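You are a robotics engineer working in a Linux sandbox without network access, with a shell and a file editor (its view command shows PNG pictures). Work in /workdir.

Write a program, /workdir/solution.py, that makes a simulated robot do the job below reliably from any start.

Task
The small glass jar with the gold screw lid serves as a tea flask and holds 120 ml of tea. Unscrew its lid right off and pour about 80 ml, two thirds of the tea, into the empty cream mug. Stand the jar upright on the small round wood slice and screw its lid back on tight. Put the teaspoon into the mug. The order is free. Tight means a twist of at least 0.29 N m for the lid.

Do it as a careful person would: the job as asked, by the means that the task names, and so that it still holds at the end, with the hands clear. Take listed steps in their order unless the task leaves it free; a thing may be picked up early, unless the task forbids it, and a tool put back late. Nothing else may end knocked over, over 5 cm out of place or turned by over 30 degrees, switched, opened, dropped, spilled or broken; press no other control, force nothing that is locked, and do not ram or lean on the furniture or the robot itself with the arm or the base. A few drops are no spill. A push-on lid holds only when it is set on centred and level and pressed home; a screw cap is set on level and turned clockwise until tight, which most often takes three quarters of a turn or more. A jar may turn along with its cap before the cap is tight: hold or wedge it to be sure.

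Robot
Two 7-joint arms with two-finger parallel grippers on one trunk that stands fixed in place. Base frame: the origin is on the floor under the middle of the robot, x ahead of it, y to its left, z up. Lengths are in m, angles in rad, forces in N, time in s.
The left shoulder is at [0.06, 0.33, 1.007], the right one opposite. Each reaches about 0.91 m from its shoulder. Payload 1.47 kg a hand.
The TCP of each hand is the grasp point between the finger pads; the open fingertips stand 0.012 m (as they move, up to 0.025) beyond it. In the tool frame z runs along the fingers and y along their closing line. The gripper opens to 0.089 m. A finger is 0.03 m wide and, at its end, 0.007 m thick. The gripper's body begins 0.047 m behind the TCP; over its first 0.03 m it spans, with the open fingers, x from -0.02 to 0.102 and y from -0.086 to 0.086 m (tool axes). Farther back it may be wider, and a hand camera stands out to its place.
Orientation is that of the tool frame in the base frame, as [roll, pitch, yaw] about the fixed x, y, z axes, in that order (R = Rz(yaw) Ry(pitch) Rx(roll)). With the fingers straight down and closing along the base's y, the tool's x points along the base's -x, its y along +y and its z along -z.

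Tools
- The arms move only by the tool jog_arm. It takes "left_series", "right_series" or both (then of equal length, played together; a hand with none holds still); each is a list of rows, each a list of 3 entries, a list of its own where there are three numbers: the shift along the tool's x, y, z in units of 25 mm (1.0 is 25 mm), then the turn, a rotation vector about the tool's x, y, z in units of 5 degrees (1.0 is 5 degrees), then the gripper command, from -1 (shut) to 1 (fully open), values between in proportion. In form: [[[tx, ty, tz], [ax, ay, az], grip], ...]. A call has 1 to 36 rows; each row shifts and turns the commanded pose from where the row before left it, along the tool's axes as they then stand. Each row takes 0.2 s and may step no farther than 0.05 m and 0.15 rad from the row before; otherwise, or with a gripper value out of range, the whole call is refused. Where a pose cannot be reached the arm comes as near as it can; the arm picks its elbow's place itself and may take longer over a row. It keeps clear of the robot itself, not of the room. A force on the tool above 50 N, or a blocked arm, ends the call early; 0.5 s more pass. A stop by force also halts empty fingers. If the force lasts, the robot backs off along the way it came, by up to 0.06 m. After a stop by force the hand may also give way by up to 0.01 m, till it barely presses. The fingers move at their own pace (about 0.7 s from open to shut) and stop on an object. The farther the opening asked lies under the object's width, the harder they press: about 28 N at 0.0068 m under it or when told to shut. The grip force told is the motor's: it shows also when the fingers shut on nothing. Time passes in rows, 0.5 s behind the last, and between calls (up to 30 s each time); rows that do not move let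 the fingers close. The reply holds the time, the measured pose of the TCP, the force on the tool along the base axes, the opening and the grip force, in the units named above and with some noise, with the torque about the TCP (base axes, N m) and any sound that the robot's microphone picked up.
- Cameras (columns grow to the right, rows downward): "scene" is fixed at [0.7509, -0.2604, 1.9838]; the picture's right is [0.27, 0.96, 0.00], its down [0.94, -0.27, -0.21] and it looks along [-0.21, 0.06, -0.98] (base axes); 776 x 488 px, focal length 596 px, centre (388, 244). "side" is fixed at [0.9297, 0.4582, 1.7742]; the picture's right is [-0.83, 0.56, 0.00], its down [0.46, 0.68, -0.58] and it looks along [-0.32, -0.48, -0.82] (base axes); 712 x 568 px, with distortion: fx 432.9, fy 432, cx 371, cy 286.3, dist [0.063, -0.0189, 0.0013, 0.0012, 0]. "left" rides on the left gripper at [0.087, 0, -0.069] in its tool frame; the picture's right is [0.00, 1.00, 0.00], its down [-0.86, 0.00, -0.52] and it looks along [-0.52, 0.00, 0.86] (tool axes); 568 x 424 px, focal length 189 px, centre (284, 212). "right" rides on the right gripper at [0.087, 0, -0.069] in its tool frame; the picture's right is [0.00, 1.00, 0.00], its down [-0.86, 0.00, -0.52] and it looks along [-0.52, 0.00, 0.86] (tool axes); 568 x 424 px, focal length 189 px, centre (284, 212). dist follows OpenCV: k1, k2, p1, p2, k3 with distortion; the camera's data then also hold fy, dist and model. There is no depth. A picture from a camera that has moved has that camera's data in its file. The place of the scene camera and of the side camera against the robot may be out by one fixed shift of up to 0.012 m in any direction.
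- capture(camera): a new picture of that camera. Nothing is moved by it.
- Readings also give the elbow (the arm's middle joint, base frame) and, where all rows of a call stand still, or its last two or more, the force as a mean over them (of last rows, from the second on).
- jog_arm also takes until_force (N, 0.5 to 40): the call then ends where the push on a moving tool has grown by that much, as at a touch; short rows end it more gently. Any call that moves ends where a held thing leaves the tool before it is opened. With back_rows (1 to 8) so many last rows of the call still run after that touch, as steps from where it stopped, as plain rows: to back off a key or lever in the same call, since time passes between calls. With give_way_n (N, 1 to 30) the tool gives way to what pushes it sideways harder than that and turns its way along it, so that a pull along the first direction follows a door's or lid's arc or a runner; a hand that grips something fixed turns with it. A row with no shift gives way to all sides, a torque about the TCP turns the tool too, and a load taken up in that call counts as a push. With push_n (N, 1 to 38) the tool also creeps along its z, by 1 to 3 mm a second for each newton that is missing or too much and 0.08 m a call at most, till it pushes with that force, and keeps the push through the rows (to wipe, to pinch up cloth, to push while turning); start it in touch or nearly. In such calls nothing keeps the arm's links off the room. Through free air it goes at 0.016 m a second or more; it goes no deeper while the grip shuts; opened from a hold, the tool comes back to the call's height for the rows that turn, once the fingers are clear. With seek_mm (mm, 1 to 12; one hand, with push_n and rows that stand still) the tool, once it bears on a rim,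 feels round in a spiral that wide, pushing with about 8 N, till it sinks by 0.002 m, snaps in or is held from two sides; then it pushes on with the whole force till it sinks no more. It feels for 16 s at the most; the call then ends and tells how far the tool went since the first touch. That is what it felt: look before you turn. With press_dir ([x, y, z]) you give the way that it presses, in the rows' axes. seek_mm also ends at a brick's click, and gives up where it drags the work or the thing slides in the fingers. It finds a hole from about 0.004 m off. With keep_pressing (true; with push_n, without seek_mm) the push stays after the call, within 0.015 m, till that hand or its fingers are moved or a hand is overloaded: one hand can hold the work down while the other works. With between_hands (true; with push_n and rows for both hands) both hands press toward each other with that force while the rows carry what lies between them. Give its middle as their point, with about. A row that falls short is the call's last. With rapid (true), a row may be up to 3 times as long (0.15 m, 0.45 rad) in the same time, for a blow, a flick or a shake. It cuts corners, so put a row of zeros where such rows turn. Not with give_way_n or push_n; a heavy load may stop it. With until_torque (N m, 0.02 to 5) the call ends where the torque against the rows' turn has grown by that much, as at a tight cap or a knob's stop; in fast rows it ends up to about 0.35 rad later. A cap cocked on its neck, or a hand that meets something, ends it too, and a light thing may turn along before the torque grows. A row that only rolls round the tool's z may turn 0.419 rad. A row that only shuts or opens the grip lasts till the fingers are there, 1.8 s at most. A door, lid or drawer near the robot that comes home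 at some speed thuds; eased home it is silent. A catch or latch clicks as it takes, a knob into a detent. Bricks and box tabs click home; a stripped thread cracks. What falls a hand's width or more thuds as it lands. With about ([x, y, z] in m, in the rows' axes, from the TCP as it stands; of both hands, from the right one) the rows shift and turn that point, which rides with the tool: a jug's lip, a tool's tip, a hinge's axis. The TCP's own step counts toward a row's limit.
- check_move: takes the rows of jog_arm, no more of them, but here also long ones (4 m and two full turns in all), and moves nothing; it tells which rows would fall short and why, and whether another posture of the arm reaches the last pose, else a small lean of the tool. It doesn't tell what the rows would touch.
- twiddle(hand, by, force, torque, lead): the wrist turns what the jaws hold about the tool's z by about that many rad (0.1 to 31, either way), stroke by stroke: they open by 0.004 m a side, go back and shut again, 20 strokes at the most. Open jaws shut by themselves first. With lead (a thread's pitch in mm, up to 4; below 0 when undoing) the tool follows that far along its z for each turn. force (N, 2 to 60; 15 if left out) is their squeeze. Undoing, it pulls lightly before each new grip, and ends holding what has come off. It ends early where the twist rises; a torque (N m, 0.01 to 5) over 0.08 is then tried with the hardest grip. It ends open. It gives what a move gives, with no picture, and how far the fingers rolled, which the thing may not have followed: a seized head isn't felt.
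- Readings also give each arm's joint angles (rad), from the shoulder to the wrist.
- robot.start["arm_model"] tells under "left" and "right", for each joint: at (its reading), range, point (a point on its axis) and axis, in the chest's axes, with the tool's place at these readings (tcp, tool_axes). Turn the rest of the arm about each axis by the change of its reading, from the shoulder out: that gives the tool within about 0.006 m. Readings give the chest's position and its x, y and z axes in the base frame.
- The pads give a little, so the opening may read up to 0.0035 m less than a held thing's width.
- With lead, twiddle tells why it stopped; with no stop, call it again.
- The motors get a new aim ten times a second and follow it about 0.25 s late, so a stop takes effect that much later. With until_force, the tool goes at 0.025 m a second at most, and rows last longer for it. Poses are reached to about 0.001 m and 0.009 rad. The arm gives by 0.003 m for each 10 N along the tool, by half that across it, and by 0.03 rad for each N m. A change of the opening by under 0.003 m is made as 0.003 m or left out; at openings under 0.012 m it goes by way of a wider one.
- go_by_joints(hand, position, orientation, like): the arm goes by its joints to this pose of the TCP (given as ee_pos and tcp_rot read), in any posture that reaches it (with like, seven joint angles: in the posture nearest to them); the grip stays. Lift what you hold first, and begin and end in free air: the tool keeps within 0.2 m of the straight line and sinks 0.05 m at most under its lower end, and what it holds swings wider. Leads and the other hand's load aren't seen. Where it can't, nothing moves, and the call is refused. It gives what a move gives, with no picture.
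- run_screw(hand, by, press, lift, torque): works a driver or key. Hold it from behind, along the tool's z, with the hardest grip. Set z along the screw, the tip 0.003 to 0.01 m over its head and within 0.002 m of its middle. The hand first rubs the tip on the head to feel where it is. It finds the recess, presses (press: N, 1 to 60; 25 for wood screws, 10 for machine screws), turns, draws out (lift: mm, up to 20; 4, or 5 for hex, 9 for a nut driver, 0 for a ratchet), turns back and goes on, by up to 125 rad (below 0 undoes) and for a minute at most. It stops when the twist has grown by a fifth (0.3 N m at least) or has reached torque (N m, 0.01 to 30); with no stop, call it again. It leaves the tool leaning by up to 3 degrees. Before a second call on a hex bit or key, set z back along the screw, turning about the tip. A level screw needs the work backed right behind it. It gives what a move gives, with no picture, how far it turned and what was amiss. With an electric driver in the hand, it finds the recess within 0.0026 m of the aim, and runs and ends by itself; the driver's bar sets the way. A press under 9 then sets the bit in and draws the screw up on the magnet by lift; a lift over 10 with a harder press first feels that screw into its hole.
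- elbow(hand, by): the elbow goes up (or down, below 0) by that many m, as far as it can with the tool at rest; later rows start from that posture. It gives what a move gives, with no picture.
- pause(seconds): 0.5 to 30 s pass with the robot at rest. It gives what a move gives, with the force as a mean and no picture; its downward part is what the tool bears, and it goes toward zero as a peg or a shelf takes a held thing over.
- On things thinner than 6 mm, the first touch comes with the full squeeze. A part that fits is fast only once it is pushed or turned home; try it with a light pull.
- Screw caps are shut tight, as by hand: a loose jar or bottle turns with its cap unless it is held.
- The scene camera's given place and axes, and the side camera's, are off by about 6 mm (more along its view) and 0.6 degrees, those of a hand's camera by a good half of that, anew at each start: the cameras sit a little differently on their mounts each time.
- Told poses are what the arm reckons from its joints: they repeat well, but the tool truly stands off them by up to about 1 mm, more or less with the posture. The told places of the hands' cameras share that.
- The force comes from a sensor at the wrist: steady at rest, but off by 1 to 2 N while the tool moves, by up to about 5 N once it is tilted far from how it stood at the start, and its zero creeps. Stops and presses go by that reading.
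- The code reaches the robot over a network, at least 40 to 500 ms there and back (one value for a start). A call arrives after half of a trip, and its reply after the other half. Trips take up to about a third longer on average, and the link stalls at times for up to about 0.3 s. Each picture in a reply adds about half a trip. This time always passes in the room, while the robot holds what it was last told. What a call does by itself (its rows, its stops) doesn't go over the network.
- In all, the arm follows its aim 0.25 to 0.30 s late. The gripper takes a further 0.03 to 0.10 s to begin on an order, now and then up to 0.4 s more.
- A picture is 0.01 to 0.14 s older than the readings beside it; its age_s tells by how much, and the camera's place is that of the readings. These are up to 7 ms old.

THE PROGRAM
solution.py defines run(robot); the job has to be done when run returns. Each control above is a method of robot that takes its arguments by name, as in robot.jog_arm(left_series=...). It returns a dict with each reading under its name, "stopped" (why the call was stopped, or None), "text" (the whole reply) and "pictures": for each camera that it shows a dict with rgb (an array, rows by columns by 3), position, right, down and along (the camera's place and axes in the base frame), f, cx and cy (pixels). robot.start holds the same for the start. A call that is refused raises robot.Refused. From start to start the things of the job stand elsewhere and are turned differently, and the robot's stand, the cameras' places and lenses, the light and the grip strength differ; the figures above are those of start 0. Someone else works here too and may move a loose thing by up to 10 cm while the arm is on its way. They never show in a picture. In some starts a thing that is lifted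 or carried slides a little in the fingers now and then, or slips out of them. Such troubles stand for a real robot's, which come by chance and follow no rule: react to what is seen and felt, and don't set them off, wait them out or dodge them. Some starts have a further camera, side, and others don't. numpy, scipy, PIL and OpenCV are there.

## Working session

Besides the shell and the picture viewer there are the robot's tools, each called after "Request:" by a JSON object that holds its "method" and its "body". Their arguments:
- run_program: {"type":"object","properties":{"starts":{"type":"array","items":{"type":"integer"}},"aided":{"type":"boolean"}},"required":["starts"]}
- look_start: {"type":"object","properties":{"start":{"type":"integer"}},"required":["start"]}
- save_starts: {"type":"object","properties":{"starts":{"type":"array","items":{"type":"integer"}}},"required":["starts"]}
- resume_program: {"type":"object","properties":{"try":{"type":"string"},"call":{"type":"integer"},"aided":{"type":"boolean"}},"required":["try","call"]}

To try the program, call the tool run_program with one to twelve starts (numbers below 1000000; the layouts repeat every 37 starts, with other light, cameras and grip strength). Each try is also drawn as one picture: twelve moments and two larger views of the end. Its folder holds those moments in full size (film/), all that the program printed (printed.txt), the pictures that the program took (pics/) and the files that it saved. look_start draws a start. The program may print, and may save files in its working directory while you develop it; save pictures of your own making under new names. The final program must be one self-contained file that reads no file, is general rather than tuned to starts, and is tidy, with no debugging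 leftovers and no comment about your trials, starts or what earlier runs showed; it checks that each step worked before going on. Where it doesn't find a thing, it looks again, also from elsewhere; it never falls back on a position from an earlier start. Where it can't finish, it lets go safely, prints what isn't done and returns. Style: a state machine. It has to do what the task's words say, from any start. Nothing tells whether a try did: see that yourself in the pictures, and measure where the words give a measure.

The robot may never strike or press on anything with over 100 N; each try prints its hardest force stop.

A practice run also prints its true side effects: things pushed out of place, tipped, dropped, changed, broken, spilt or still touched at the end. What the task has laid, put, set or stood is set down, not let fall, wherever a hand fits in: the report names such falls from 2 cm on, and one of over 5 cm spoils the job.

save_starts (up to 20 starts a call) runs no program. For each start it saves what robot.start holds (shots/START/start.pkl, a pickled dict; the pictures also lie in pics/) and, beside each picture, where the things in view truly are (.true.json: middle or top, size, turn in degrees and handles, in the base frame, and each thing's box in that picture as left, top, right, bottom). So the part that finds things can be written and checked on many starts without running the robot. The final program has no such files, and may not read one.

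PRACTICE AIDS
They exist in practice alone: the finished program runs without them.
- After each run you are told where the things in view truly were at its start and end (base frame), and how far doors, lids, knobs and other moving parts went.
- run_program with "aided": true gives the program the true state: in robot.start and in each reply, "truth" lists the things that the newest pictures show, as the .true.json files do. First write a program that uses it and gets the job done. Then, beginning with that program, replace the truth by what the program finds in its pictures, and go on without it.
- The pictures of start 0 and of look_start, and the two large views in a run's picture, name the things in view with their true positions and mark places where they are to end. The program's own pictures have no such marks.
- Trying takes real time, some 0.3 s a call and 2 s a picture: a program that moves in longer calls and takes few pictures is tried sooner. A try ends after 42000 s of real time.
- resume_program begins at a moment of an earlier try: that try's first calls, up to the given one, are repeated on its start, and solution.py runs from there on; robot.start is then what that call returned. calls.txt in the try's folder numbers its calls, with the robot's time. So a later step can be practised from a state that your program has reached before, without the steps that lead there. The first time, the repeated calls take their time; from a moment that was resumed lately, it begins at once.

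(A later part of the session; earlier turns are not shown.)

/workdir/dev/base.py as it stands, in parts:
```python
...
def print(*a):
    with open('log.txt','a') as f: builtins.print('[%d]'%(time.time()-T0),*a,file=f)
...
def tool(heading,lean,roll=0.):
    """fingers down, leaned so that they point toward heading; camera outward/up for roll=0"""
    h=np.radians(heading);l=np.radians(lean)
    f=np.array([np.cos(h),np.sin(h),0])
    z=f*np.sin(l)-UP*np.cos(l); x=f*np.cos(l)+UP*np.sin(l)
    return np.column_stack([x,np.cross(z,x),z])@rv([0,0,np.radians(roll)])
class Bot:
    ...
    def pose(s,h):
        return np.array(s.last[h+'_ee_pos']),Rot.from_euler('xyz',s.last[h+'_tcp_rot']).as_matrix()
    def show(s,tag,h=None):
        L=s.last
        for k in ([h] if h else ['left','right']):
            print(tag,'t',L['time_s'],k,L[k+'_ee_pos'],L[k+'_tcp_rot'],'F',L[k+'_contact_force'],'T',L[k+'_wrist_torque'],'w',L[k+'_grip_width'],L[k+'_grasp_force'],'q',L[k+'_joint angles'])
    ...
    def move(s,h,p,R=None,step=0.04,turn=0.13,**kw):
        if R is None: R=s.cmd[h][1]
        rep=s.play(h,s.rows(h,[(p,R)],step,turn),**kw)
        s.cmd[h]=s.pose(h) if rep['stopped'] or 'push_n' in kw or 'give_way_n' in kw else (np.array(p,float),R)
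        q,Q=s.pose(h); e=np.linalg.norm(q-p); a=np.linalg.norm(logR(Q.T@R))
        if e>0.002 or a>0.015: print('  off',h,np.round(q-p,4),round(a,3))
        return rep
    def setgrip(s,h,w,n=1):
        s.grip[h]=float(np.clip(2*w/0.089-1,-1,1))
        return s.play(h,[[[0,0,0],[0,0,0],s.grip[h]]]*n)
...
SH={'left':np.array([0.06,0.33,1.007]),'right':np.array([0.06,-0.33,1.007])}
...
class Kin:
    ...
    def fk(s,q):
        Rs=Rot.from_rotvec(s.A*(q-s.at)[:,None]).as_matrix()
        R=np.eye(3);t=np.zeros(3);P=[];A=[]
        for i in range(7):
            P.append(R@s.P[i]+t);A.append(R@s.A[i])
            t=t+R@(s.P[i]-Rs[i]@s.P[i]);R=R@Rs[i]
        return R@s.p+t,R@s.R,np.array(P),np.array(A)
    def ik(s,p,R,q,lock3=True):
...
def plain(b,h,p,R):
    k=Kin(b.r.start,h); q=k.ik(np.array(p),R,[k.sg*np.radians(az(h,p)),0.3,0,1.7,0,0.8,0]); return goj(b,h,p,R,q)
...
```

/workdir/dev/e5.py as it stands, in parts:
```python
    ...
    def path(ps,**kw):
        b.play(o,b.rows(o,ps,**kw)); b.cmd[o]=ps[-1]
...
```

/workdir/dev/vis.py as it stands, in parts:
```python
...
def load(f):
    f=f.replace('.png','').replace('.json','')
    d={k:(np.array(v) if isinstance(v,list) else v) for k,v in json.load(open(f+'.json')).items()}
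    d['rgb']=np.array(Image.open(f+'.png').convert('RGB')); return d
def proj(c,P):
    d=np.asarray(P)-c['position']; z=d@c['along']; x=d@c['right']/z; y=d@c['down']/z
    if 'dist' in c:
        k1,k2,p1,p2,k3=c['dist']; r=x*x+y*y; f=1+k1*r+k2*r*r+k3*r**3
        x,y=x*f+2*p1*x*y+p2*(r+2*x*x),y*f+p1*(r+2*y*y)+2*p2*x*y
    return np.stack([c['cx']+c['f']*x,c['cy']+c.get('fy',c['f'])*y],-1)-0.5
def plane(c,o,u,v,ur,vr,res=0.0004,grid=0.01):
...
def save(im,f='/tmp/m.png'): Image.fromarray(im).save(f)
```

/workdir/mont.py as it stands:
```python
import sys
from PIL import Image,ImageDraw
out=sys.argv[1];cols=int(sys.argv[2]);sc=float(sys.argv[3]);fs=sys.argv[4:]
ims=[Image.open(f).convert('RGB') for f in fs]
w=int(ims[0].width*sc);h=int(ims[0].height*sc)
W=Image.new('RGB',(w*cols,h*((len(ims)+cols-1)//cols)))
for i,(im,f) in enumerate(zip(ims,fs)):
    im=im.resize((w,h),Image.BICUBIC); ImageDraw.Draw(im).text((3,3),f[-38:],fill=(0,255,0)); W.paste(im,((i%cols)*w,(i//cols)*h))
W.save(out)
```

View /tmp/m.png

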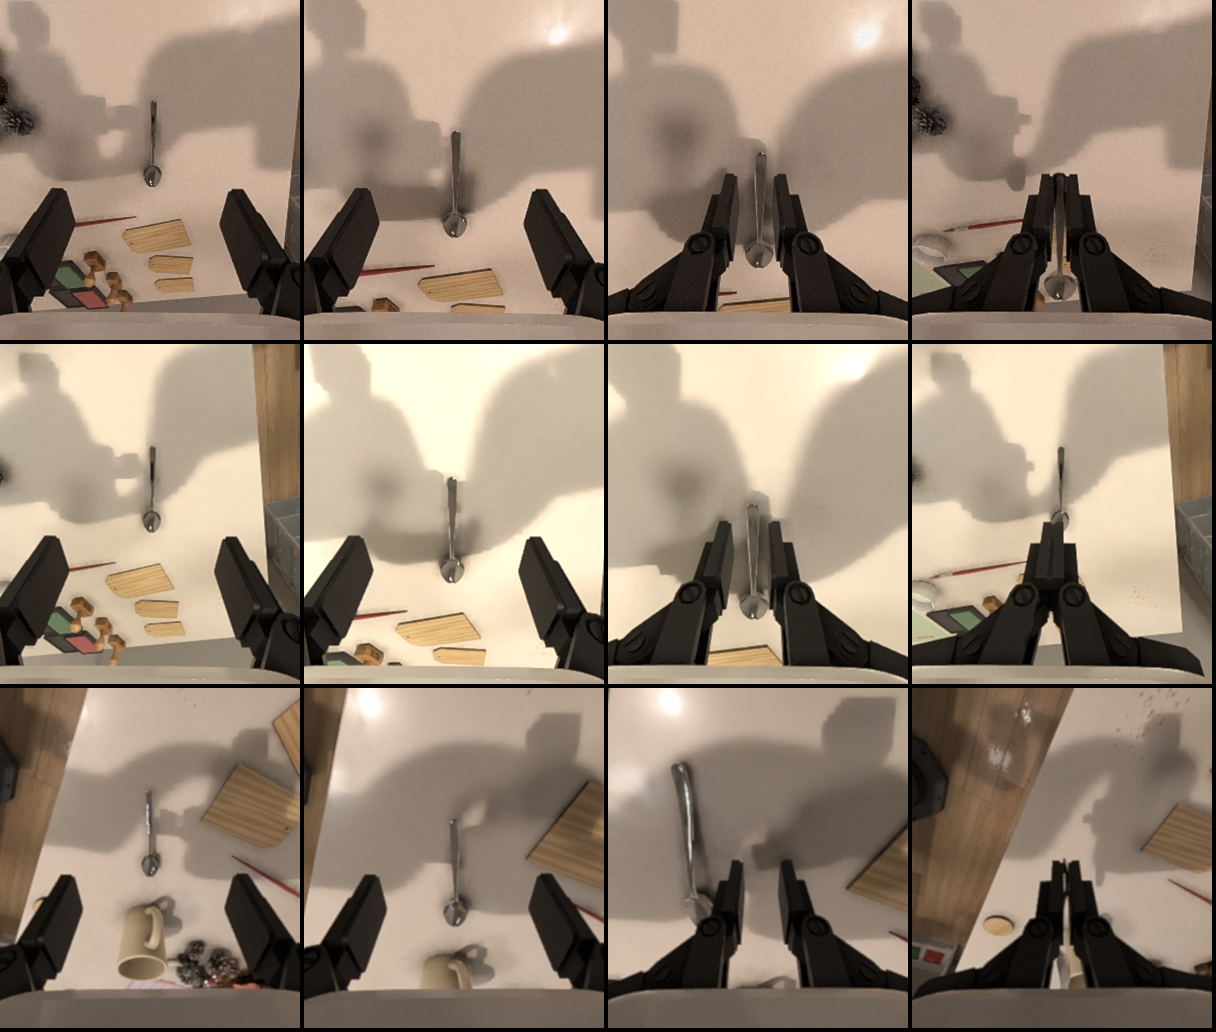

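```bash
cd /workdir; cut -c1-110 runs/009_start0/calls.txt | tail -22; cat > dev/e7.py <<'E'
def run(robot):
    b=Bot(robot); shots=[]
    def cap(tag,h):
        c=b.cap(h); shots.append((tag,h,c,b.pose('left'),dict(b.truth))); pickle.dump(shots,open('shots.pkl','wb'))
    b.grip['left']=-1
    p,R=b.pose('left')
    R1=tool(180,0)
    b.move('left',[0.6,0.1,0.95],R,step=0.02)
    b.move('left',[0.55,0.02,0.95],R1,step=0.02); b.show('l','left')
    Q=tool(90,121)
    cam=np.array([0.605,-0.12,0.93]); t=cam-Q@np.array([0.087,0,-0.07])
    Q=tool(60,90,90); print(Q)
    if Q[0,0]<0: pass
    else: Q=tool(60,90,-90)
    Q=tool(45,90,90)
    if Q[0,0]<0: Q=tool(45,90,-90)
    cam=np.array([0.60,-0.11,0.93]); t=cam-Q@np.array([0.087,0,-0.07]); print(t,Q)
    plain(b,'right',[0.55,-0.2,1.0],tool(20,50))
    b.setgrip('right',0)
    b.move('right',t+[0,-0.05,0],Q); b.move('right',t,Q); b.show('r','right'); cap('a','right')
    b.move('right',t+[0.0,0.02,0.0],Q); b.show('r','right'); cap('b','right')
E
cat dev/base.py dev/e7.py > solution.py
python3 - <<'E'
import sys; sys.path.insert(0,'/workdir/dev')
from base import *
import builtins
Q=tool(45,90,90)
if Q[0,0]<0: Q=tool(45,90,-90)
builtins.print(Q, np.array([0.60,-0.11,0.93])-Q@np.array([0.087,0,-0.07]), Q@[-0.517,0,0.856])
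E
```

```text
14 23.9 s go_by_joints
15 24.0 s capture
16 26.1 s jog_arm
17 26.2 s capture
18 27.1 s jog_arm
19 27.2 s capture
20 29.0 s jog_arm
21 31.5 s jog_arm
22 32.3 s jog_arm
23 33.4 s jog_arm
24 34.2 s jog_arm
25 35.3 s jog_arm
26 38.3 s jog_arm
27 38.4 s capture
28 40.5 s jog_arm
29 42.6 s jog_arm
30 44.6 s jog_arm
31 47.5 s jog_arm
32 47.6 s capture
33 50.5 s jog_arm
34 52.3 s jog_arm
35 54.4 s jog_arm
[[ 7.07106781e-01  1.13711443e-16  7.07106781e-01]
 [-7.07106781e-01 -2.00307049e-16  7.07106781e-01]
 [ 2.22044605e-16 -1.00000000e+00 -6.12323400e-17]] [0.58797918 0.00101576 0.93      ] [ 2.39709199e-01  9.70857611e-01 -1.67211944e-16]
```

```bash
cd /workdir; cat > dev/e7.py <<'E'
def run(robot):
    b=Bot(robot); shots=[]
    def cap(tag,h):
        c=b.cap(h); shots.append((tag,h,c,b.pose('left'),dict(b.truth))); pickle.dump(shots,open('shots.pkl','wb'))
    b.grip['left']=-1
    p,R=b.pose('left')
    b.move('left',[0.62,0.2,1.05],R,step=0.02)
    b.move('left',[0.62,-0.05,1.05],R,step=0.02); b.show('l','left')
    Q=tool(17,90)
    cam=np.array([0.605,0.0,1.03])-Q[:,2]*0.085; t=cam-Q@np.array([0.087,0,-0.07])
    plain(b,'right',[0.6,-0.3,0.95],tool(10,60))
    b.move('right',[0.62,-0.3,t[2]],Q)
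    b.move('right',t-Q[:,2]*0.02,Q); b.show('r','right'); cap('a','right')
    b.move('right',t+Q[:,2]*0.01,Q); b.show('r','right'); cap('b','right')
E
cat dev/base.py dev/e7.py > solution.py
```

```text
(no output)
```

Request:
{"method": "resume_program", "body": {"try": "runs/009_start0", "call": 26, "aided": true}}

```text
start 0: the program ran to its end; ended at 52 s after 8 calls; force stops 0; side effects: teaspoon is still touched; picture: runs/010_start0/film.png
truly, at the start (base frame, m): button jar middle [0.797, -0.242, 0.794], turned 166.0 degrees; mug middle [0.729, 0.051, 0.797], turned 161.0 degrees; birch slice middle [0.76, -0.125, 0.754], turned 101.0 degrees; teaspoon middle [0.774, 0.35, 0.757], turned 73.0 degrees
truly, at the end (base frame, m): button jar middle [0.797, -0.242, 0.794], turned 166.0 degrees; mug middle [0.729, 0.051, 0.797], turned 161.0 degrees; birch slice middle [0.76, -0.125, 0.754], turned 101.0 degrees; teaspoon middle [0.636, 0.021, 1.032], turned 74.0 degrees; lid middle [0.797, -0.242, 0.834], turned 166.0 degrees; birch stick middle [0.926, 0.182, 0.757], turned -152.0 degrees; card list page middle [0.998, -0.014, 0.758], its own corners [[0.876, 0.076, 0.754], [0.884, -0.104, 0.762], [1.119, -0.093, 0.763], [1.111, 0.087, 0.754]], 100% lying open; cards divider middle [0.999, -0.013, 0.757], its own corners [[0.877, 0.074, 0.753], [0.887, -0.106, 0.762], [1.121, -0.093, 0.762], [1.111, 0.087, 0.753]], 100% lying open; card list page middle [1.0, -0.015, 0.758], its own corners [[0.877, 0.073, 0.753], [0.888, -0.106, 0.762], [1.123, -0.091, 0.762], [1.111, 0.088, 0.753]], 100% lying open; frosted cone pick middle [0.945, 0.212, 0.773], turned -90.0 degrees; frosted pine cone middle [0.972, 0.166, 0.77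], turned -90.0 degrees
truly, parts that move: planner back cover turns from 0 (shut) to 190 (open) degrees: 184.8 at the start, 184.8 to 184.8 on the way, 184.8 at the end; planner front cover turns from -2 (shut) to 190 (open) degrees: 184.8 at the start, 184.8 to 184.8 on the way, 184.8 at the end
```

```bash
cd /workdir; cut -c1-200 runs/010_start0/log.txt; cat > /tmp/v1.py <<'E'
import sys,pickle,numpy as np,cv2
sys.path.insert(0,'dev'); from vis import *
sh=pickle.load(open('runs/010_start0/shots.pkl','rb'))
ims=[]
for tag,h,c,(p,R),T in sh:
    c={k:(np.array(v) if isinstance(v,list) else v) for k,v in c.items()}
    t=T['teaspoon']; print(t); y=np.radians(t['yaw']); u=np.array([np.cos(y),np.sin(y),0])
    ims.append(row([c['rgb'],plane(c,t['centre'],-u,[0,0,1],(-0.08,0.08),(-0.03,0.03),res=0.0002,grid=0.005)]))
save(col(ims))
E
python3 /tmp/v1.py
```

```text
[52]   off left [-0.0004  0.0184 -0.0011] 0.004
[52] l t 44.4 left [0.6196, -0.0316, 1.0489] [-3.105, 0.012, -1.866] F [0.4, 0.2, 0.0] T [-0.05, 0.07, -0.01] w 0.0083 28.0 q [0.513, 0.951, 0.335, 0.387, -0.305, 1.789, -1.23]
[62] r t 51.0 right [0.5717, -0.01, 0.9424] [1.761, -1.571, 1.674] F [2.2, -2.5, -1.0] T [-0.06, -0.08, 0.39] w 0.0888 0.0 q [0.417, 0.784, 0.38, 2.201, 0.387, -1.492, -0.321]
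[65] r t 52.1 right [0.5998, -0.0015, 0.9426] [1.492, -1.571, 1.942] F [2.0, -2.5, -1.1] T [-0.06, -0.1, 0.39] w 0.0888 0.0 q [0.419, 0.817, 0.36, 2.098, 0.367, -1.424, -0.337]
{'name': 'teaspoon', 'centre': [0.636, 0.021, 1.032], 'size': [0.14, 0.029, 0.014], 'yaw': 74.0, 'tilt': 3, 'foot_top_z': [1.022, 1.043], 'handles': [[0.631, 0.003, 1.031]]}
{'name': 'teaspoon', 'centre': [0.636, 0.021, 1.032], 'size': [0.14, 0.029, 0.014], 'yaw': 74.0, 'tilt': 3, 'foot_top_z': [1.021, 1.043], 'handles': [[0.631, 0.003, 1.031]]}
```

View /tmp/m.png

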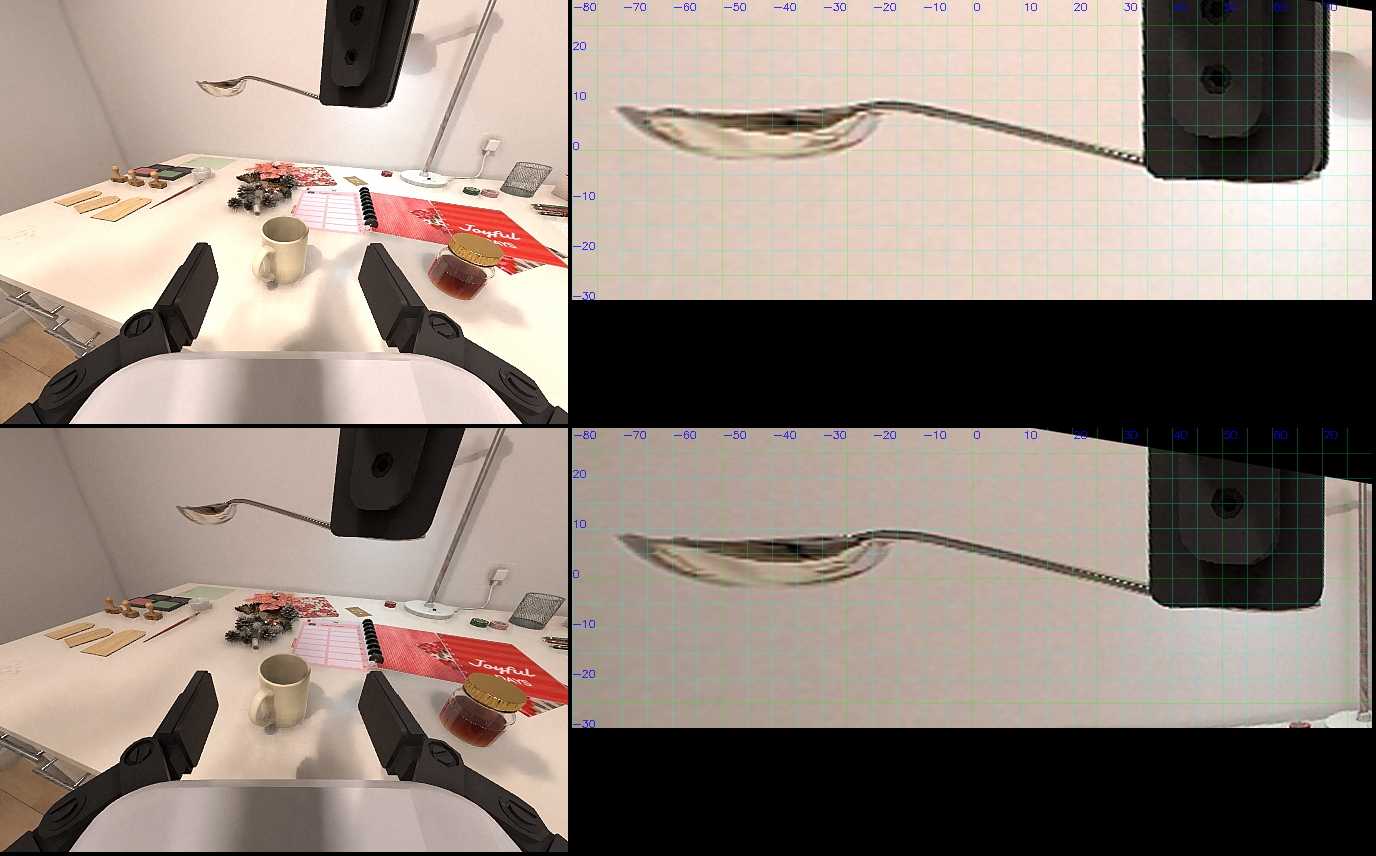

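```bash
cd /workdir; ls runs/008_start2/pics runs/005_start2/pics runs/006_start2/pics | grep png | tr '\n' ' '; python3 mont.py /tmp/m.png 3 0.9 $(ls runs/008_start2/pics/*left.png | tail -9); python3 - <<'E'
import pickle
for tag,h,c,(p,R),T in pickle.load(open('/workdir/runs/009_start22/shots.pkl','rb')): print(tag,p,T['teaspoon']['centre'],T['teaspoon']['yaw'])
E
```

```text
000_left.png 000_right.png 000_scene.png 000_side.png 006_right.png 015_left.png 018_left.png 020_left.png 024_left.png 026_right.png 027_left.png 028_side.png 031_right.png 042_left.png 048_left.png 056_left.png 057_left.png 060_left.png 062_left.png 063_right.png 065_left.png 069_left.png 073_left.png 076_left.png 080_left.png 084_left.png 087_left.png 091_left.png 095_left.png 098_left.png 099_side.png 103_left.png 106_left.png 108_left.png 111_left.png 125_left.png 126_scene.png 000_left.png 000_right.png 000_scene.png 000_side.png 005_right.png 027_left.png 033_left.png 035_left.png 038_left.png 040_left.png 044_left.png 059_left.png 063_left.png survey [0.5601 0.2497 1.0001] [0.767, 0.409, 0.757] -62.0
survey [ 0.5604 -0.2496  0.9997] [0.767, 0.409, 0.757] -62.0
button jar [ 0.7703 -0.165   0.9294] [0.767, 0.409, 0.757] -62.0
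birch slice [0.6343 0.1978 0.9302] [0.767, 0.409, 0.757] -62.0
mug [0.7983 0.2636 0.9304] [0.767, 0.409, 0.757] -62.0
teaspoon [0.7416 0.457  0.9239] [0.767, 0.409, 0.757] -62.0
teaspoon [0.7416 0.4568 0.8346] [0.767, 0.409, 0.757] -62.0
teaspoon [0.741  0.4574 0.7945] [0.699, 0.434, 0.757] -63.0
held [0.674  0.4829 0.926 ] [0.696, 0.432, 0.906] -61.0
held [0.6743 0.4831 0.9261] [0.696, 0.432, 0.906] -61.0
```

View /tmp/m.png

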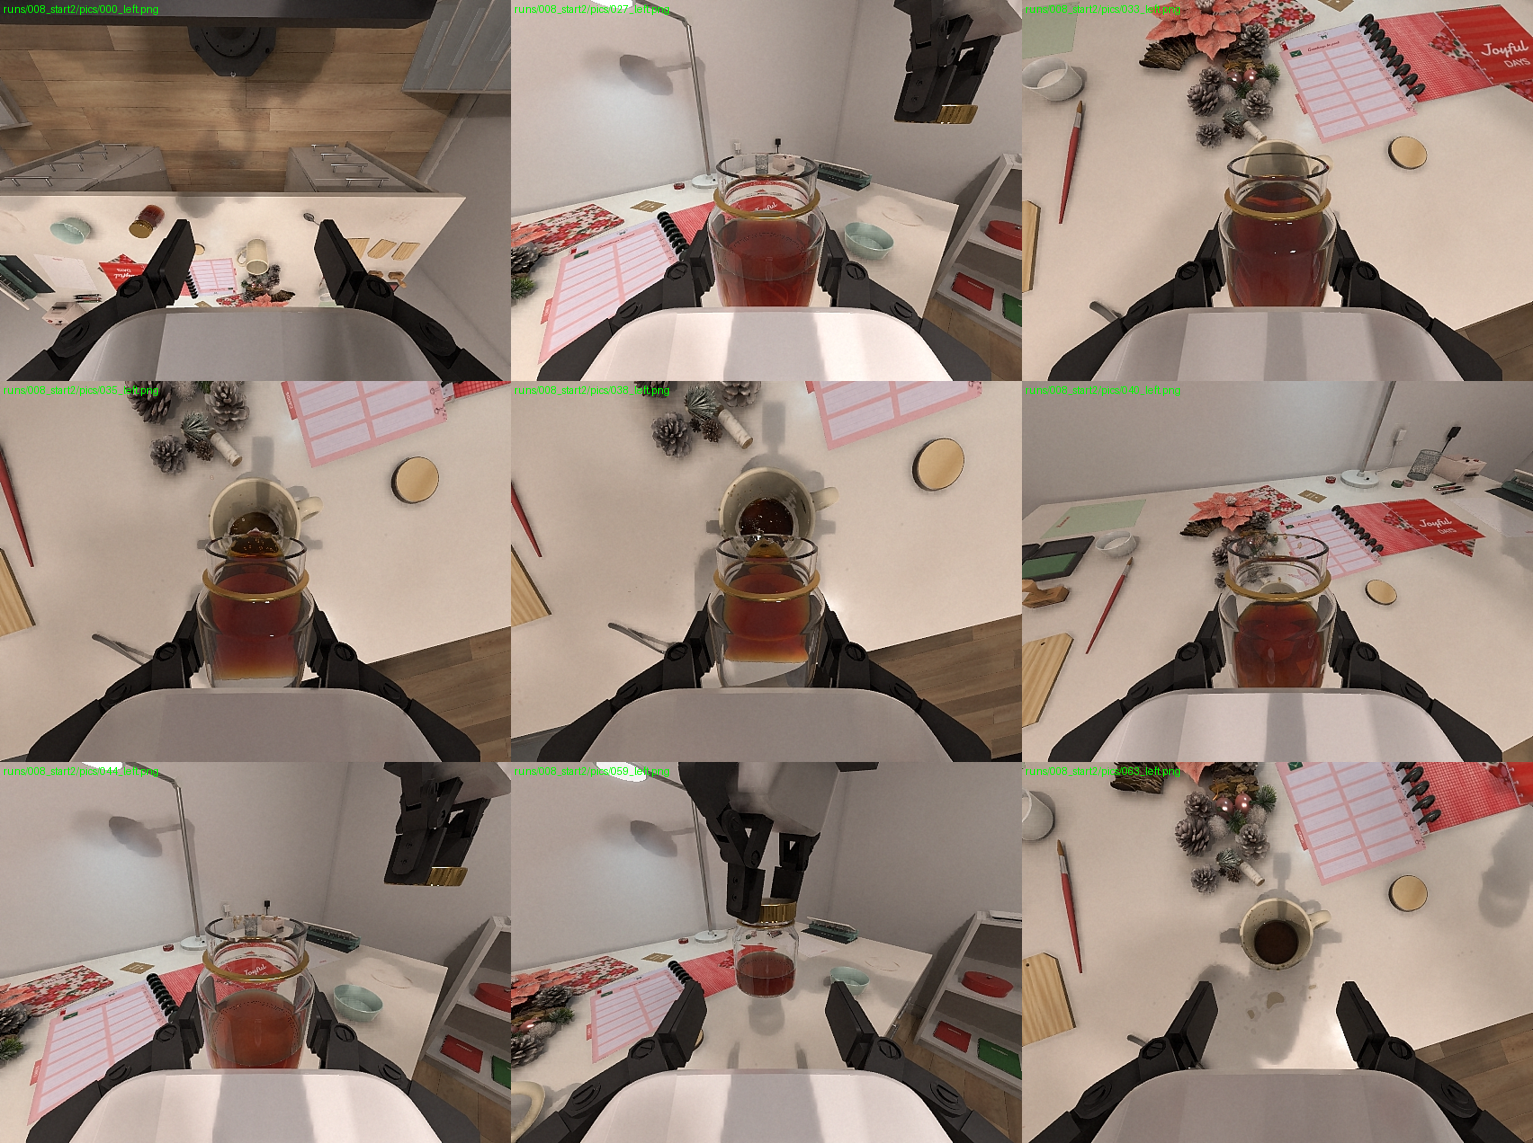

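```bash
cd /workdir; cat > /tmp/k1.py <<'E'
import sys,pickle; sys.path.insert(0,'/workdir/dev')
from base import *
from builtins import print
np.set_printoptions(precision=3,suppress=True,linewidth=200)
st=pickle.load(open('shots/2/start.pkl','rb'))
for h in SH:
    k=Kin(st,h); print(h,k.rng.T,k.sg)
k=Kin(st,'right')
for z in (0.775,0.85,0.94,1.02):
    print('z',z,' rho:',*['%5.2f'%r for r in np.arange(0.42,0.92,0.03)])
    for lean in ((0,10,20,30,40) if z<0.8 else (0,10,20,30,40,50) if z<0.9 else (0,10,20,30,40,50,60,70,80,90,97) if z<1 else (0,10,20,30,40,50,60)):
        o=[]
        for r in np.arange(0.42,0.92,0.03):
            q=k.ik(np.array([0.06+r,-0.33,z]),tool(0,lean),[0,0.3,0,1.7,0,0.8,0])
            if q is None: o.append('    -'); continue
            c,C,P,A=k.fk(q); J=np.vstack([np.cross(A,c-P).T,0.3*A.T])
            o.append('%5.0f'%(1000*np.linalg.svd(J)[1][-1]))
        print('  lean %3d  '%lean,*o)
E
python3 /tmp/k1.py; python3 - <<'E'
import pickle,numpy as np
c=np.array([pickle.load(open(f'/workdir/shots/{s}/start.pkl','rb'))['chest position'] for s in range(40)]); print(c.min(0),c.max(0))
for h in('left','right'):
  c=np.array([pickle.load(open(f'/workdir/shots/{s}/start.pkl','rb'))[h+'_ee_pos'] for s in range(40)]); print(c.min(0),c.max(0))
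E
```

```text
left [[-3.054 -2.025 -3.054 -0.052 -3.054 -1.658 -3.054]
 [ 3.054  2.059  3.054  3.159  3.054  3.107  3.054]] -1.0
right [[-3.054 -2.025 -3.054 -0.052 -3.054 -1.658 -3.054]
 [ 3.054  2.059  3.054  3.159  3.054  3.107  3.054]] 1.0
z 0.775  rho:  0.42  0.45  0.48  0.51  0.54  0.57  0.60  0.63  0.66  0.69  0.72  0.75  0.78  0.81  0.84  0.87  0.90
  lean   0     100   109   118   126   120   113   105    94    81    62    24     -     -     -     -     -     -
  lean  10      56    66    76    87    98   110   118   111   101    89    72    45     -     -     -     -     -
  lean  20      22    32    43    53    64    75    86    97   109   109    97    81    57     -     -     -     -
  lean  30      48    47    48    50    54    59    66    73    81    90   100   104    87    62     -     -     -
  lean  40      79    78    77    75    73    72    72    73    75    78    82    87    93    89    58     -     -
z 0.85  rho:  0.42  0.45  0.48  0.51  0.54  0.57  0.60  0.63  0.66  0.69  0.72  0.75  0.78  0.81  0.84  0.87  0.90
  lean   0     128   131   129   124   118   110   102    91    76    56     -     -     -     -     -     -     -
  lean  10      90    91    96   102   110   120   115   107    98    85    68    39     -     -     -     -     -
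  lean  20      51    50    53    60    68    79    90   101   113   105    93    78    53     -     -     -     -
  lean  30      17     7    11    22    33    44    55    66    78    89   102   101    85    62     -     -     -
  lean  40      38    36    36    36    38    42    46    52    59    67    76    85    95    91    64     -     -
  lean  50      70    71    71    71    70    69    68    68    68    69    71    73    77    82    87    52     -
z 0.94  rho:  0.42  0.45  0.48  0.51  0.54  0.57  0.60  0.63  0.66  0.69  0.72  0.75  0.78  0.81  0.84  0.87  0.90
  lean   0     136   131   125   119   112   104    93    81    63    33     -     -     -     -     -     -     -
  lean  10     135   131   129   127   122   116   108   100    89    74    53     -     -     -     -     -     -
  lean  20     108   100    95    94    96   101   108   114   106    97    84    66    34     -     -     -     -
  lean  30      82    70    61    56    56    60    67    76    87    99   104    92    76    50     -     -     -
  lean  40      58    43    30    19    15    20    30    41    52    64    76    88   100    83    57     -     -
  lean  50      45    37    31    27    26    27    30    35    41    48    56    65    74    84    86    53     -
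  lean  60      56    59    61    62    63    63    62    62    62    63    63    65    67    70    73    77    12
  lean  70      75    83    88    91    93    93    93    92    90    88    85    82    79    75    71    65    32
  lean  80      85    95   105   112   115   117   117   117   115   112   109   104    98    91    82    68     -
  lean  90       -     -     -     -   133   137   138   139   137   135   131   125   118   109    84    42     -
  lean  97       -     -     -     -     -     -   149   150   149   145   138   127   112    91    59     -     -
z 1.02  rho:  0.42  0.45  0.48  0.51  0.54  0.57  0.60  0.63  0.66  0.69  0.72  0.75  0.78  0.81  0.84  0.87  0.90
  lean   0     131   125   119   111   103    93    80    63    34     -     -     -     -     -     -     -     -
  lean  10     136   132   126   121   115   107    99    88    74    54     -     -     -     -     -     -     -
  lean  20     140   135   129   125   124   119   112   105    96    84    68    43     -     -     -     -     -
  lean  30     122   111   101    94    90    89    92    97   106   104    93    79    59     6     -     -     -
  lean  40     101    87    73    62    55    51    52    57    65    76    88   101    88    69    33     -     -
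  lean  50      79    64    49    36    23    14    13    21    31    43    54    66    79    92    74    34     -
  lean  60      59    50    42    36    31    28    27    29    33    38    45    52    59    67    77    70     -
[-2.0000e-04 -3.0000e-04  1.0067e+00] [2.0000e-04 1.0000e-04 1.0072e+00]
[0.3045 0.0017 1.078 ] [0.4576 0.3841 1.183 ]
[ 0.247  -0.6839  1.0555] [ 0.4618 -0.0154  1.1769]
```

```bash
cd /workdir; cat > /tmp/lay.py <<'E'
import pickle,json,glob,numpy as np
SH={'L':np.array([0.06,0.33]),'R':np.array([0.06,-0.33])}
out={}
for s in range(37):
    T={}
    for f in glob.glob(f'shots/{s}/pics/*.true.json'):
        for t in json.load(open(f))['things']: T.setdefault(t['name'],t)
    out[s]=T; o=[]
    for n in('button jar','birch slice','mug','teaspoon'):
        if n not in T: o.append('?'); continue
        t=T[n]; p=np.array(t['centre'][:2]); u=np.array([np.cos(np.radians(t['yaw'])),np.sin(np.radians(t['yaw']))])
        if n in('mug','teaspoon'): p=p-0.019*u
        x='%s %.2f %5.2f L%.2f R%.2f'%(n.split()[-1][:3],*p,*[np.linalg.norm(p-SH[h]) for h in 'LR'])
        if n=='teaspoon': d=p-SH['L']; x+=' rel %d'%((t['yaw']-np.degrees(np.arctan2(d[1],d[0]))+180)%360-180)
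        o.append(x)
    print('%2d'%s,' | '.join(o))
pickle.dump(out,open('dev/layouts.pkl','wb'))
E
python3 /tmp/lay.py
```

```text
 0 jar 0.80 -0.24 L0.93 R0.74 | sli 0.76 -0.12 L0.83 R0.73 | mug 0.75  0.04 L0.74 R0.78 | tea 0.77  0.33 L0.71 R0.97 rel 72
 1 jar 0.61  0.12 L0.59 R0.71 | sli 0.76 -0.06 L0.81 R0.75 | mug 0.81  0.37 L0.75 R1.03 | tea 0.66  0.27 L0.61 R0.85 rel 174
 2 jar 0.64 -0.22 L0.80 R0.59 | sli 0.82 -0.11 L0.88 R0.79 | mug 0.80  0.13 L0.77 R0.87 | tea 0.70  0.35 L0.64 R0.93 rel -132
 3 jar 0.80 -0.34 L1.00 R0.74 | sli 0.67 -0.23 L0.83 R0.62 | mug 0.84 -0.17 L0.93 R0.79 | tea 0.78  0.12 L0.75 R0.85 rel -162
 4 jar 0.80 -0.18 L0.90 R0.75 | sli 0.74  0.25 L0.69 R0.90 | mug 0.65  0.16 L0.61 R0.76 | tea 0.70  0.35 L0.64 R0.93 rel -6
 5 jar 0.76 -0.46 L1.06 R0.71 | sli 0.75 -0.36 L0.98 R0.69 | mug 0.85 -0.18 L0.94 R0.80 | tea 0.72  0.18 L0.68 R0.84 rel -5
 6 jar 0.70 -0.16 L0.80 R0.66 | sli 0.67  0.01 L0.69 R0.70 | mug 0.80  0.10 L0.77 R0.85 | tea 0.68  0.46 L0.63 R1.00 rel 25
 7 jar 0.76 -0.45 L1.05 R0.71 | sli 0.74 -0.31 L0.94 R0.68 | mug 0.70 -0.12 L0.78 R0.67 | tea 0.60  0.17 L0.56 R0.74 rel -149
 8 jar 0.73 -0.24 L0.88 R0.67 | sli 0.78 -0.04 L0.81 R0.77 | mug 0.83  0.16 L0.79 R0.91 | tea 0.77  0.40 L0.72 R1.02 rel 64
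 9 jar 0.56 -0.31 L0.81 R0.50 | sli 0.59 -0.13 L0.70 R0.57 | mug 0.74  0.01 L0.75 R0.76 | tea 0.68  0.21 L0.63 R0.83 rel -37
10 jar 0.56 -0.27 L0.78 R0.50 | sli 0.56  0.12 L0.55 R0.67 | mug 0.76  0.11 L0.73 R0.82 | tea 0.64  0.27 L0.58 R0.83 rel -24
11 jar 0.73 -0.23 L0.87 R0.68 | sli 0.82  0.00 L0.82 R0.83 | mug 0.71 -0.02 L0.73 R0.72 | tea 0.77  0.29 L0.71 R0.95 rel -165
12 jar 0.70 -0.37 L0.94 R0.64 | sli 0.62 -0.04 L0.67 R0.63 | mug 0.76 -0.05 L0.80 R0.76 | tea 0.73  0.21 L0.68 R0.86 rel -29
13 jar 0.68  0.04 L0.68 R0.72 | sli 0.80 -0.14 L0.88 R0.76 | mug 0.75  0.30 L0.69 R0.94 | tea 0.66  0.45 L0.61 R0.98 rel 152
14 jar 0.62 -0.44 L0.95 R0.57 | sli 0.76 -0.15 L0.85 R0.72 | mug 0.76 -0.06 L0.80 R0.76 | tea 0.74  0.34 L0.68 R0.96 rel -53
15 jar 0.72 -0.13 L0.81 R0.69 | sli 0.63 -0.09 L0.71 R0.62 | mug 0.66  0.14 L0.63 R0.76 | tea 0.70  0.33 L0.64 R0.92 rel 34
16 jar 0.81 -0.16 L0.90 R0.77 | sli 0.65 -0.23 L0.81 R0.60 | mug 0.71  0.25 L0.66 R0.88 | tea 0.82  0.15 L0.78 R0.90 rel 105
17 jar 0.77  0.05 L0.76 R0.80 | sli 0.80  0.20 L0.75 R0.91 | mug 0.73  0.33 L0.67 R0.94 | tea 0.64  0.45 L0.59 R0.97 rel -109
18 jar 0.68 -0.22 L0.83 R0.63 | sli 0.63 -0.09 L0.70 R0.62 | mug 0.67  0.09 L0.65 R0.74 | tea 0.70  0.39 L0.64 R0.96 rel -33
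19 jar 0.75 -0.41 L1.02 R0.70 | sli 0.71 -0.23 L0.86 R0.65 | mug 0.71 -0.07 L0.76 R0.70 | tea 0.63  0.16 L0.59 R0.75 rel 30
20 jar 0.66 -0.41 L0.95 R0.60 | sli 0.81  0.02 L0.81 R0.82 | mug 0.63 -0.05 L0.69 R0.63 | tea 0.64  0.18 L0.59 R0.77 rel 140
21 jar 0.78 -0.32 L0.97 R0.72 | sli 0.62 -0.40 L0.91 R0.56 | mug 0.81 -0.06 L0.84 R0.79 | tea 0.68  0.31 L0.62 R0.89 rel -148
22 jar 0.81 -0.15 L0.89 R0.77 | sli 0.67  0.19 L0.63 R0.80 | mug 0.84  0.24 L0.79 R0.97 | tea 0.76  0.43 L0.70 R1.03 rel -69
23 jar 0.62  0.02 L0.64 R0.66 | sli 0.78  0.05 L0.77 R0.82 | mug 0.66  0.18 L0.62 R0.78 | tea 0.60  0.48 L0.56 R0.97 rel -106
24 jar 0.70 -0.24 L0.86 R0.65 | sli 0.68 -0.12 L0.77 R0.66 | mug 0.81 -0.00 L0.82 R0.82 | tea 0.80  0.22 L0.75 R0.93 rel -151
25 jar 0.77 -0.16 L0.86 R0.73 | sli 0.81  0.26 L0.75 R0.95 | mug 0.69  0.04 L0.70 R0.74 | tea 0.74  0.40 L0.69 R1.00 rel -178
26 jar 0.70 -0.17 L0.82 R0.66 | sli 0.75 -0.04 L0.78 R0.74 | mug 0.63  0.19 L0.58 R0.77 | tea 0.82  0.37 L0.76 R1.03 rel 108
27 jar 0.64 -0.34 L0.89 R0.58 | sli 0.77 -0.25 L0.91 R0.71 | mug 0.75 -0.00 L0.76 R0.76 | tea 0.70  0.39 L0.64 R0.96 rel 94
28 jar 0.71 -0.43 L1.00 R0.66 | sli 0.66 -0.14 L0.76 R0.63 | mug 0.74 -0.01 L0.76 R0.75 | tea 0.81  0.17 L0.77 R0.90 rel 160
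29 jar 0.58 -0.23 L0.76 R0.53 | sli 0.73 -0.17 L0.84 R0.69 | mug 0.74  0.15 L0.71 R0.83 | tea 0.59  0.10 L0.58 R0.68 rel 27
30 jar 0.66 -0.27 L0.85 R0.60 | sli 0.80 -0.17 L0.89 R0.75 | mug 0.66 -0.02 L0.70 R0.67 | tea 0.75  0.40 L0.69 R1.01 rel 65
31 jar 0.75 -0.08 L0.80 R0.73 | sli 0.65 -0.14 L0.75 R0.62 | mug 0.59  0.18 L0.55 R0.73 | tea 0.69  0.33 L0.63 R0.91 rel 4
32 jar 0.71 -0.12 L0.79 R0.68 | sli 0.87 -0.06 L0.90 R0.85 | mug 0.83  0.07 L0.82 R0.87 | tea 0.65  0.24 L0.60 R0.82 rel -66
33 jar 0.73 -0.35 L0.96 R0.67 | sli 0.77 -0.01 L0.79 R0.78 | mug 0.62 -0.08 L0.70 R0.62 | tea 0.71  0.27 L0.65 R0.88 rel 117
34 jar 0.72 -0.35 L0.95 R0.67 | sli 0.68 -0.07 L0.74 R0.67 | mug 0.71  0.06 L0.71 R0.76 | tea 0.79  0.29 L0.73 R0.96 rel 107
35 jar 0.73 -0.19 L0.85 R0.68 | sli 0.83 -0.33 L1.01 R0.77 | mug 0.82 -0.00 L0.83 R0.82 | tea 0.73  0.34 L0.67 R0.95 rel 36
36 jar 0.74 -0.13 L0.82 R0.71 | sli 0.75  0.01 L0.76 R0.77 | mug 0.73  0.14 L0.70 R0.82 | tea 0.67  0.50 L0.63 R1.03 rel -3
```

```bash
cd /workdir; cat > /tmp/v1.py <<'E'
import sys,pickle,numpy as np,cv2
from scipy.spatial.transform import Rotation as Rot
sys.path.insert(0,'dev'); from vis import *
A=[]
for s in range(40):
    d=pickle.load(open(f'shots/{s}/start.pkl','rb'))
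    for h in('left','right'): A.append(d['pictures'][h]['rgb'])
print({k:v for k,v in d['pictures']['left'].items() if k!='rgb'})
m=np.median(A,0).astype(np.uint8)
c=dict(position=np.array([0.0868,0,-0.0698]),right=np.array([0,1.,0]),down=np.array([-0.856,0,-0.517]),along=np.array([-0.517,0,0.856]),f=189,cx=284,cy=212)
sh=pickle.load(open('runs/009_start8/shots.pkl','rb'))
ims=[]
for im in (m,sh[6][2]['rgb']):
    z=5; g=(255*(im/255.)**0.55).astype(np.uint8); big=cv2.resize(g[230:370,90:230],None,fx=z,fy=z,interpolation=cv2.INTER_CUBIC)
    for x in(-0.016,0.016):
        for y in(-0.0444,-0.0514):
            for zz in(0.012,-0.026):
                u=(proj(c,[x,y,zz])+0.5-[90,230])*z; cv2.circle(big,tuple(u.astype(int).tolist()),3,(0,255,0) if y>-0.05 else (255,0,0),-1)
    ims.append(big)
save(row(ims))
E
python3 /tmp/v1.py
```

```text
{'position': array([0.2766, 0.1462, 1.2044]), 'right': array([ 0.0026,  1.    , -0.0013]), 'down': array([ 0.8552, -0.0015,  0.5183]), 'along': array([ 0.5183, -0.0024, -0.8552]), 'f': 189.0, 'cx': 284.0, 'cy': 212.0, 'age_s': 0.045}
```

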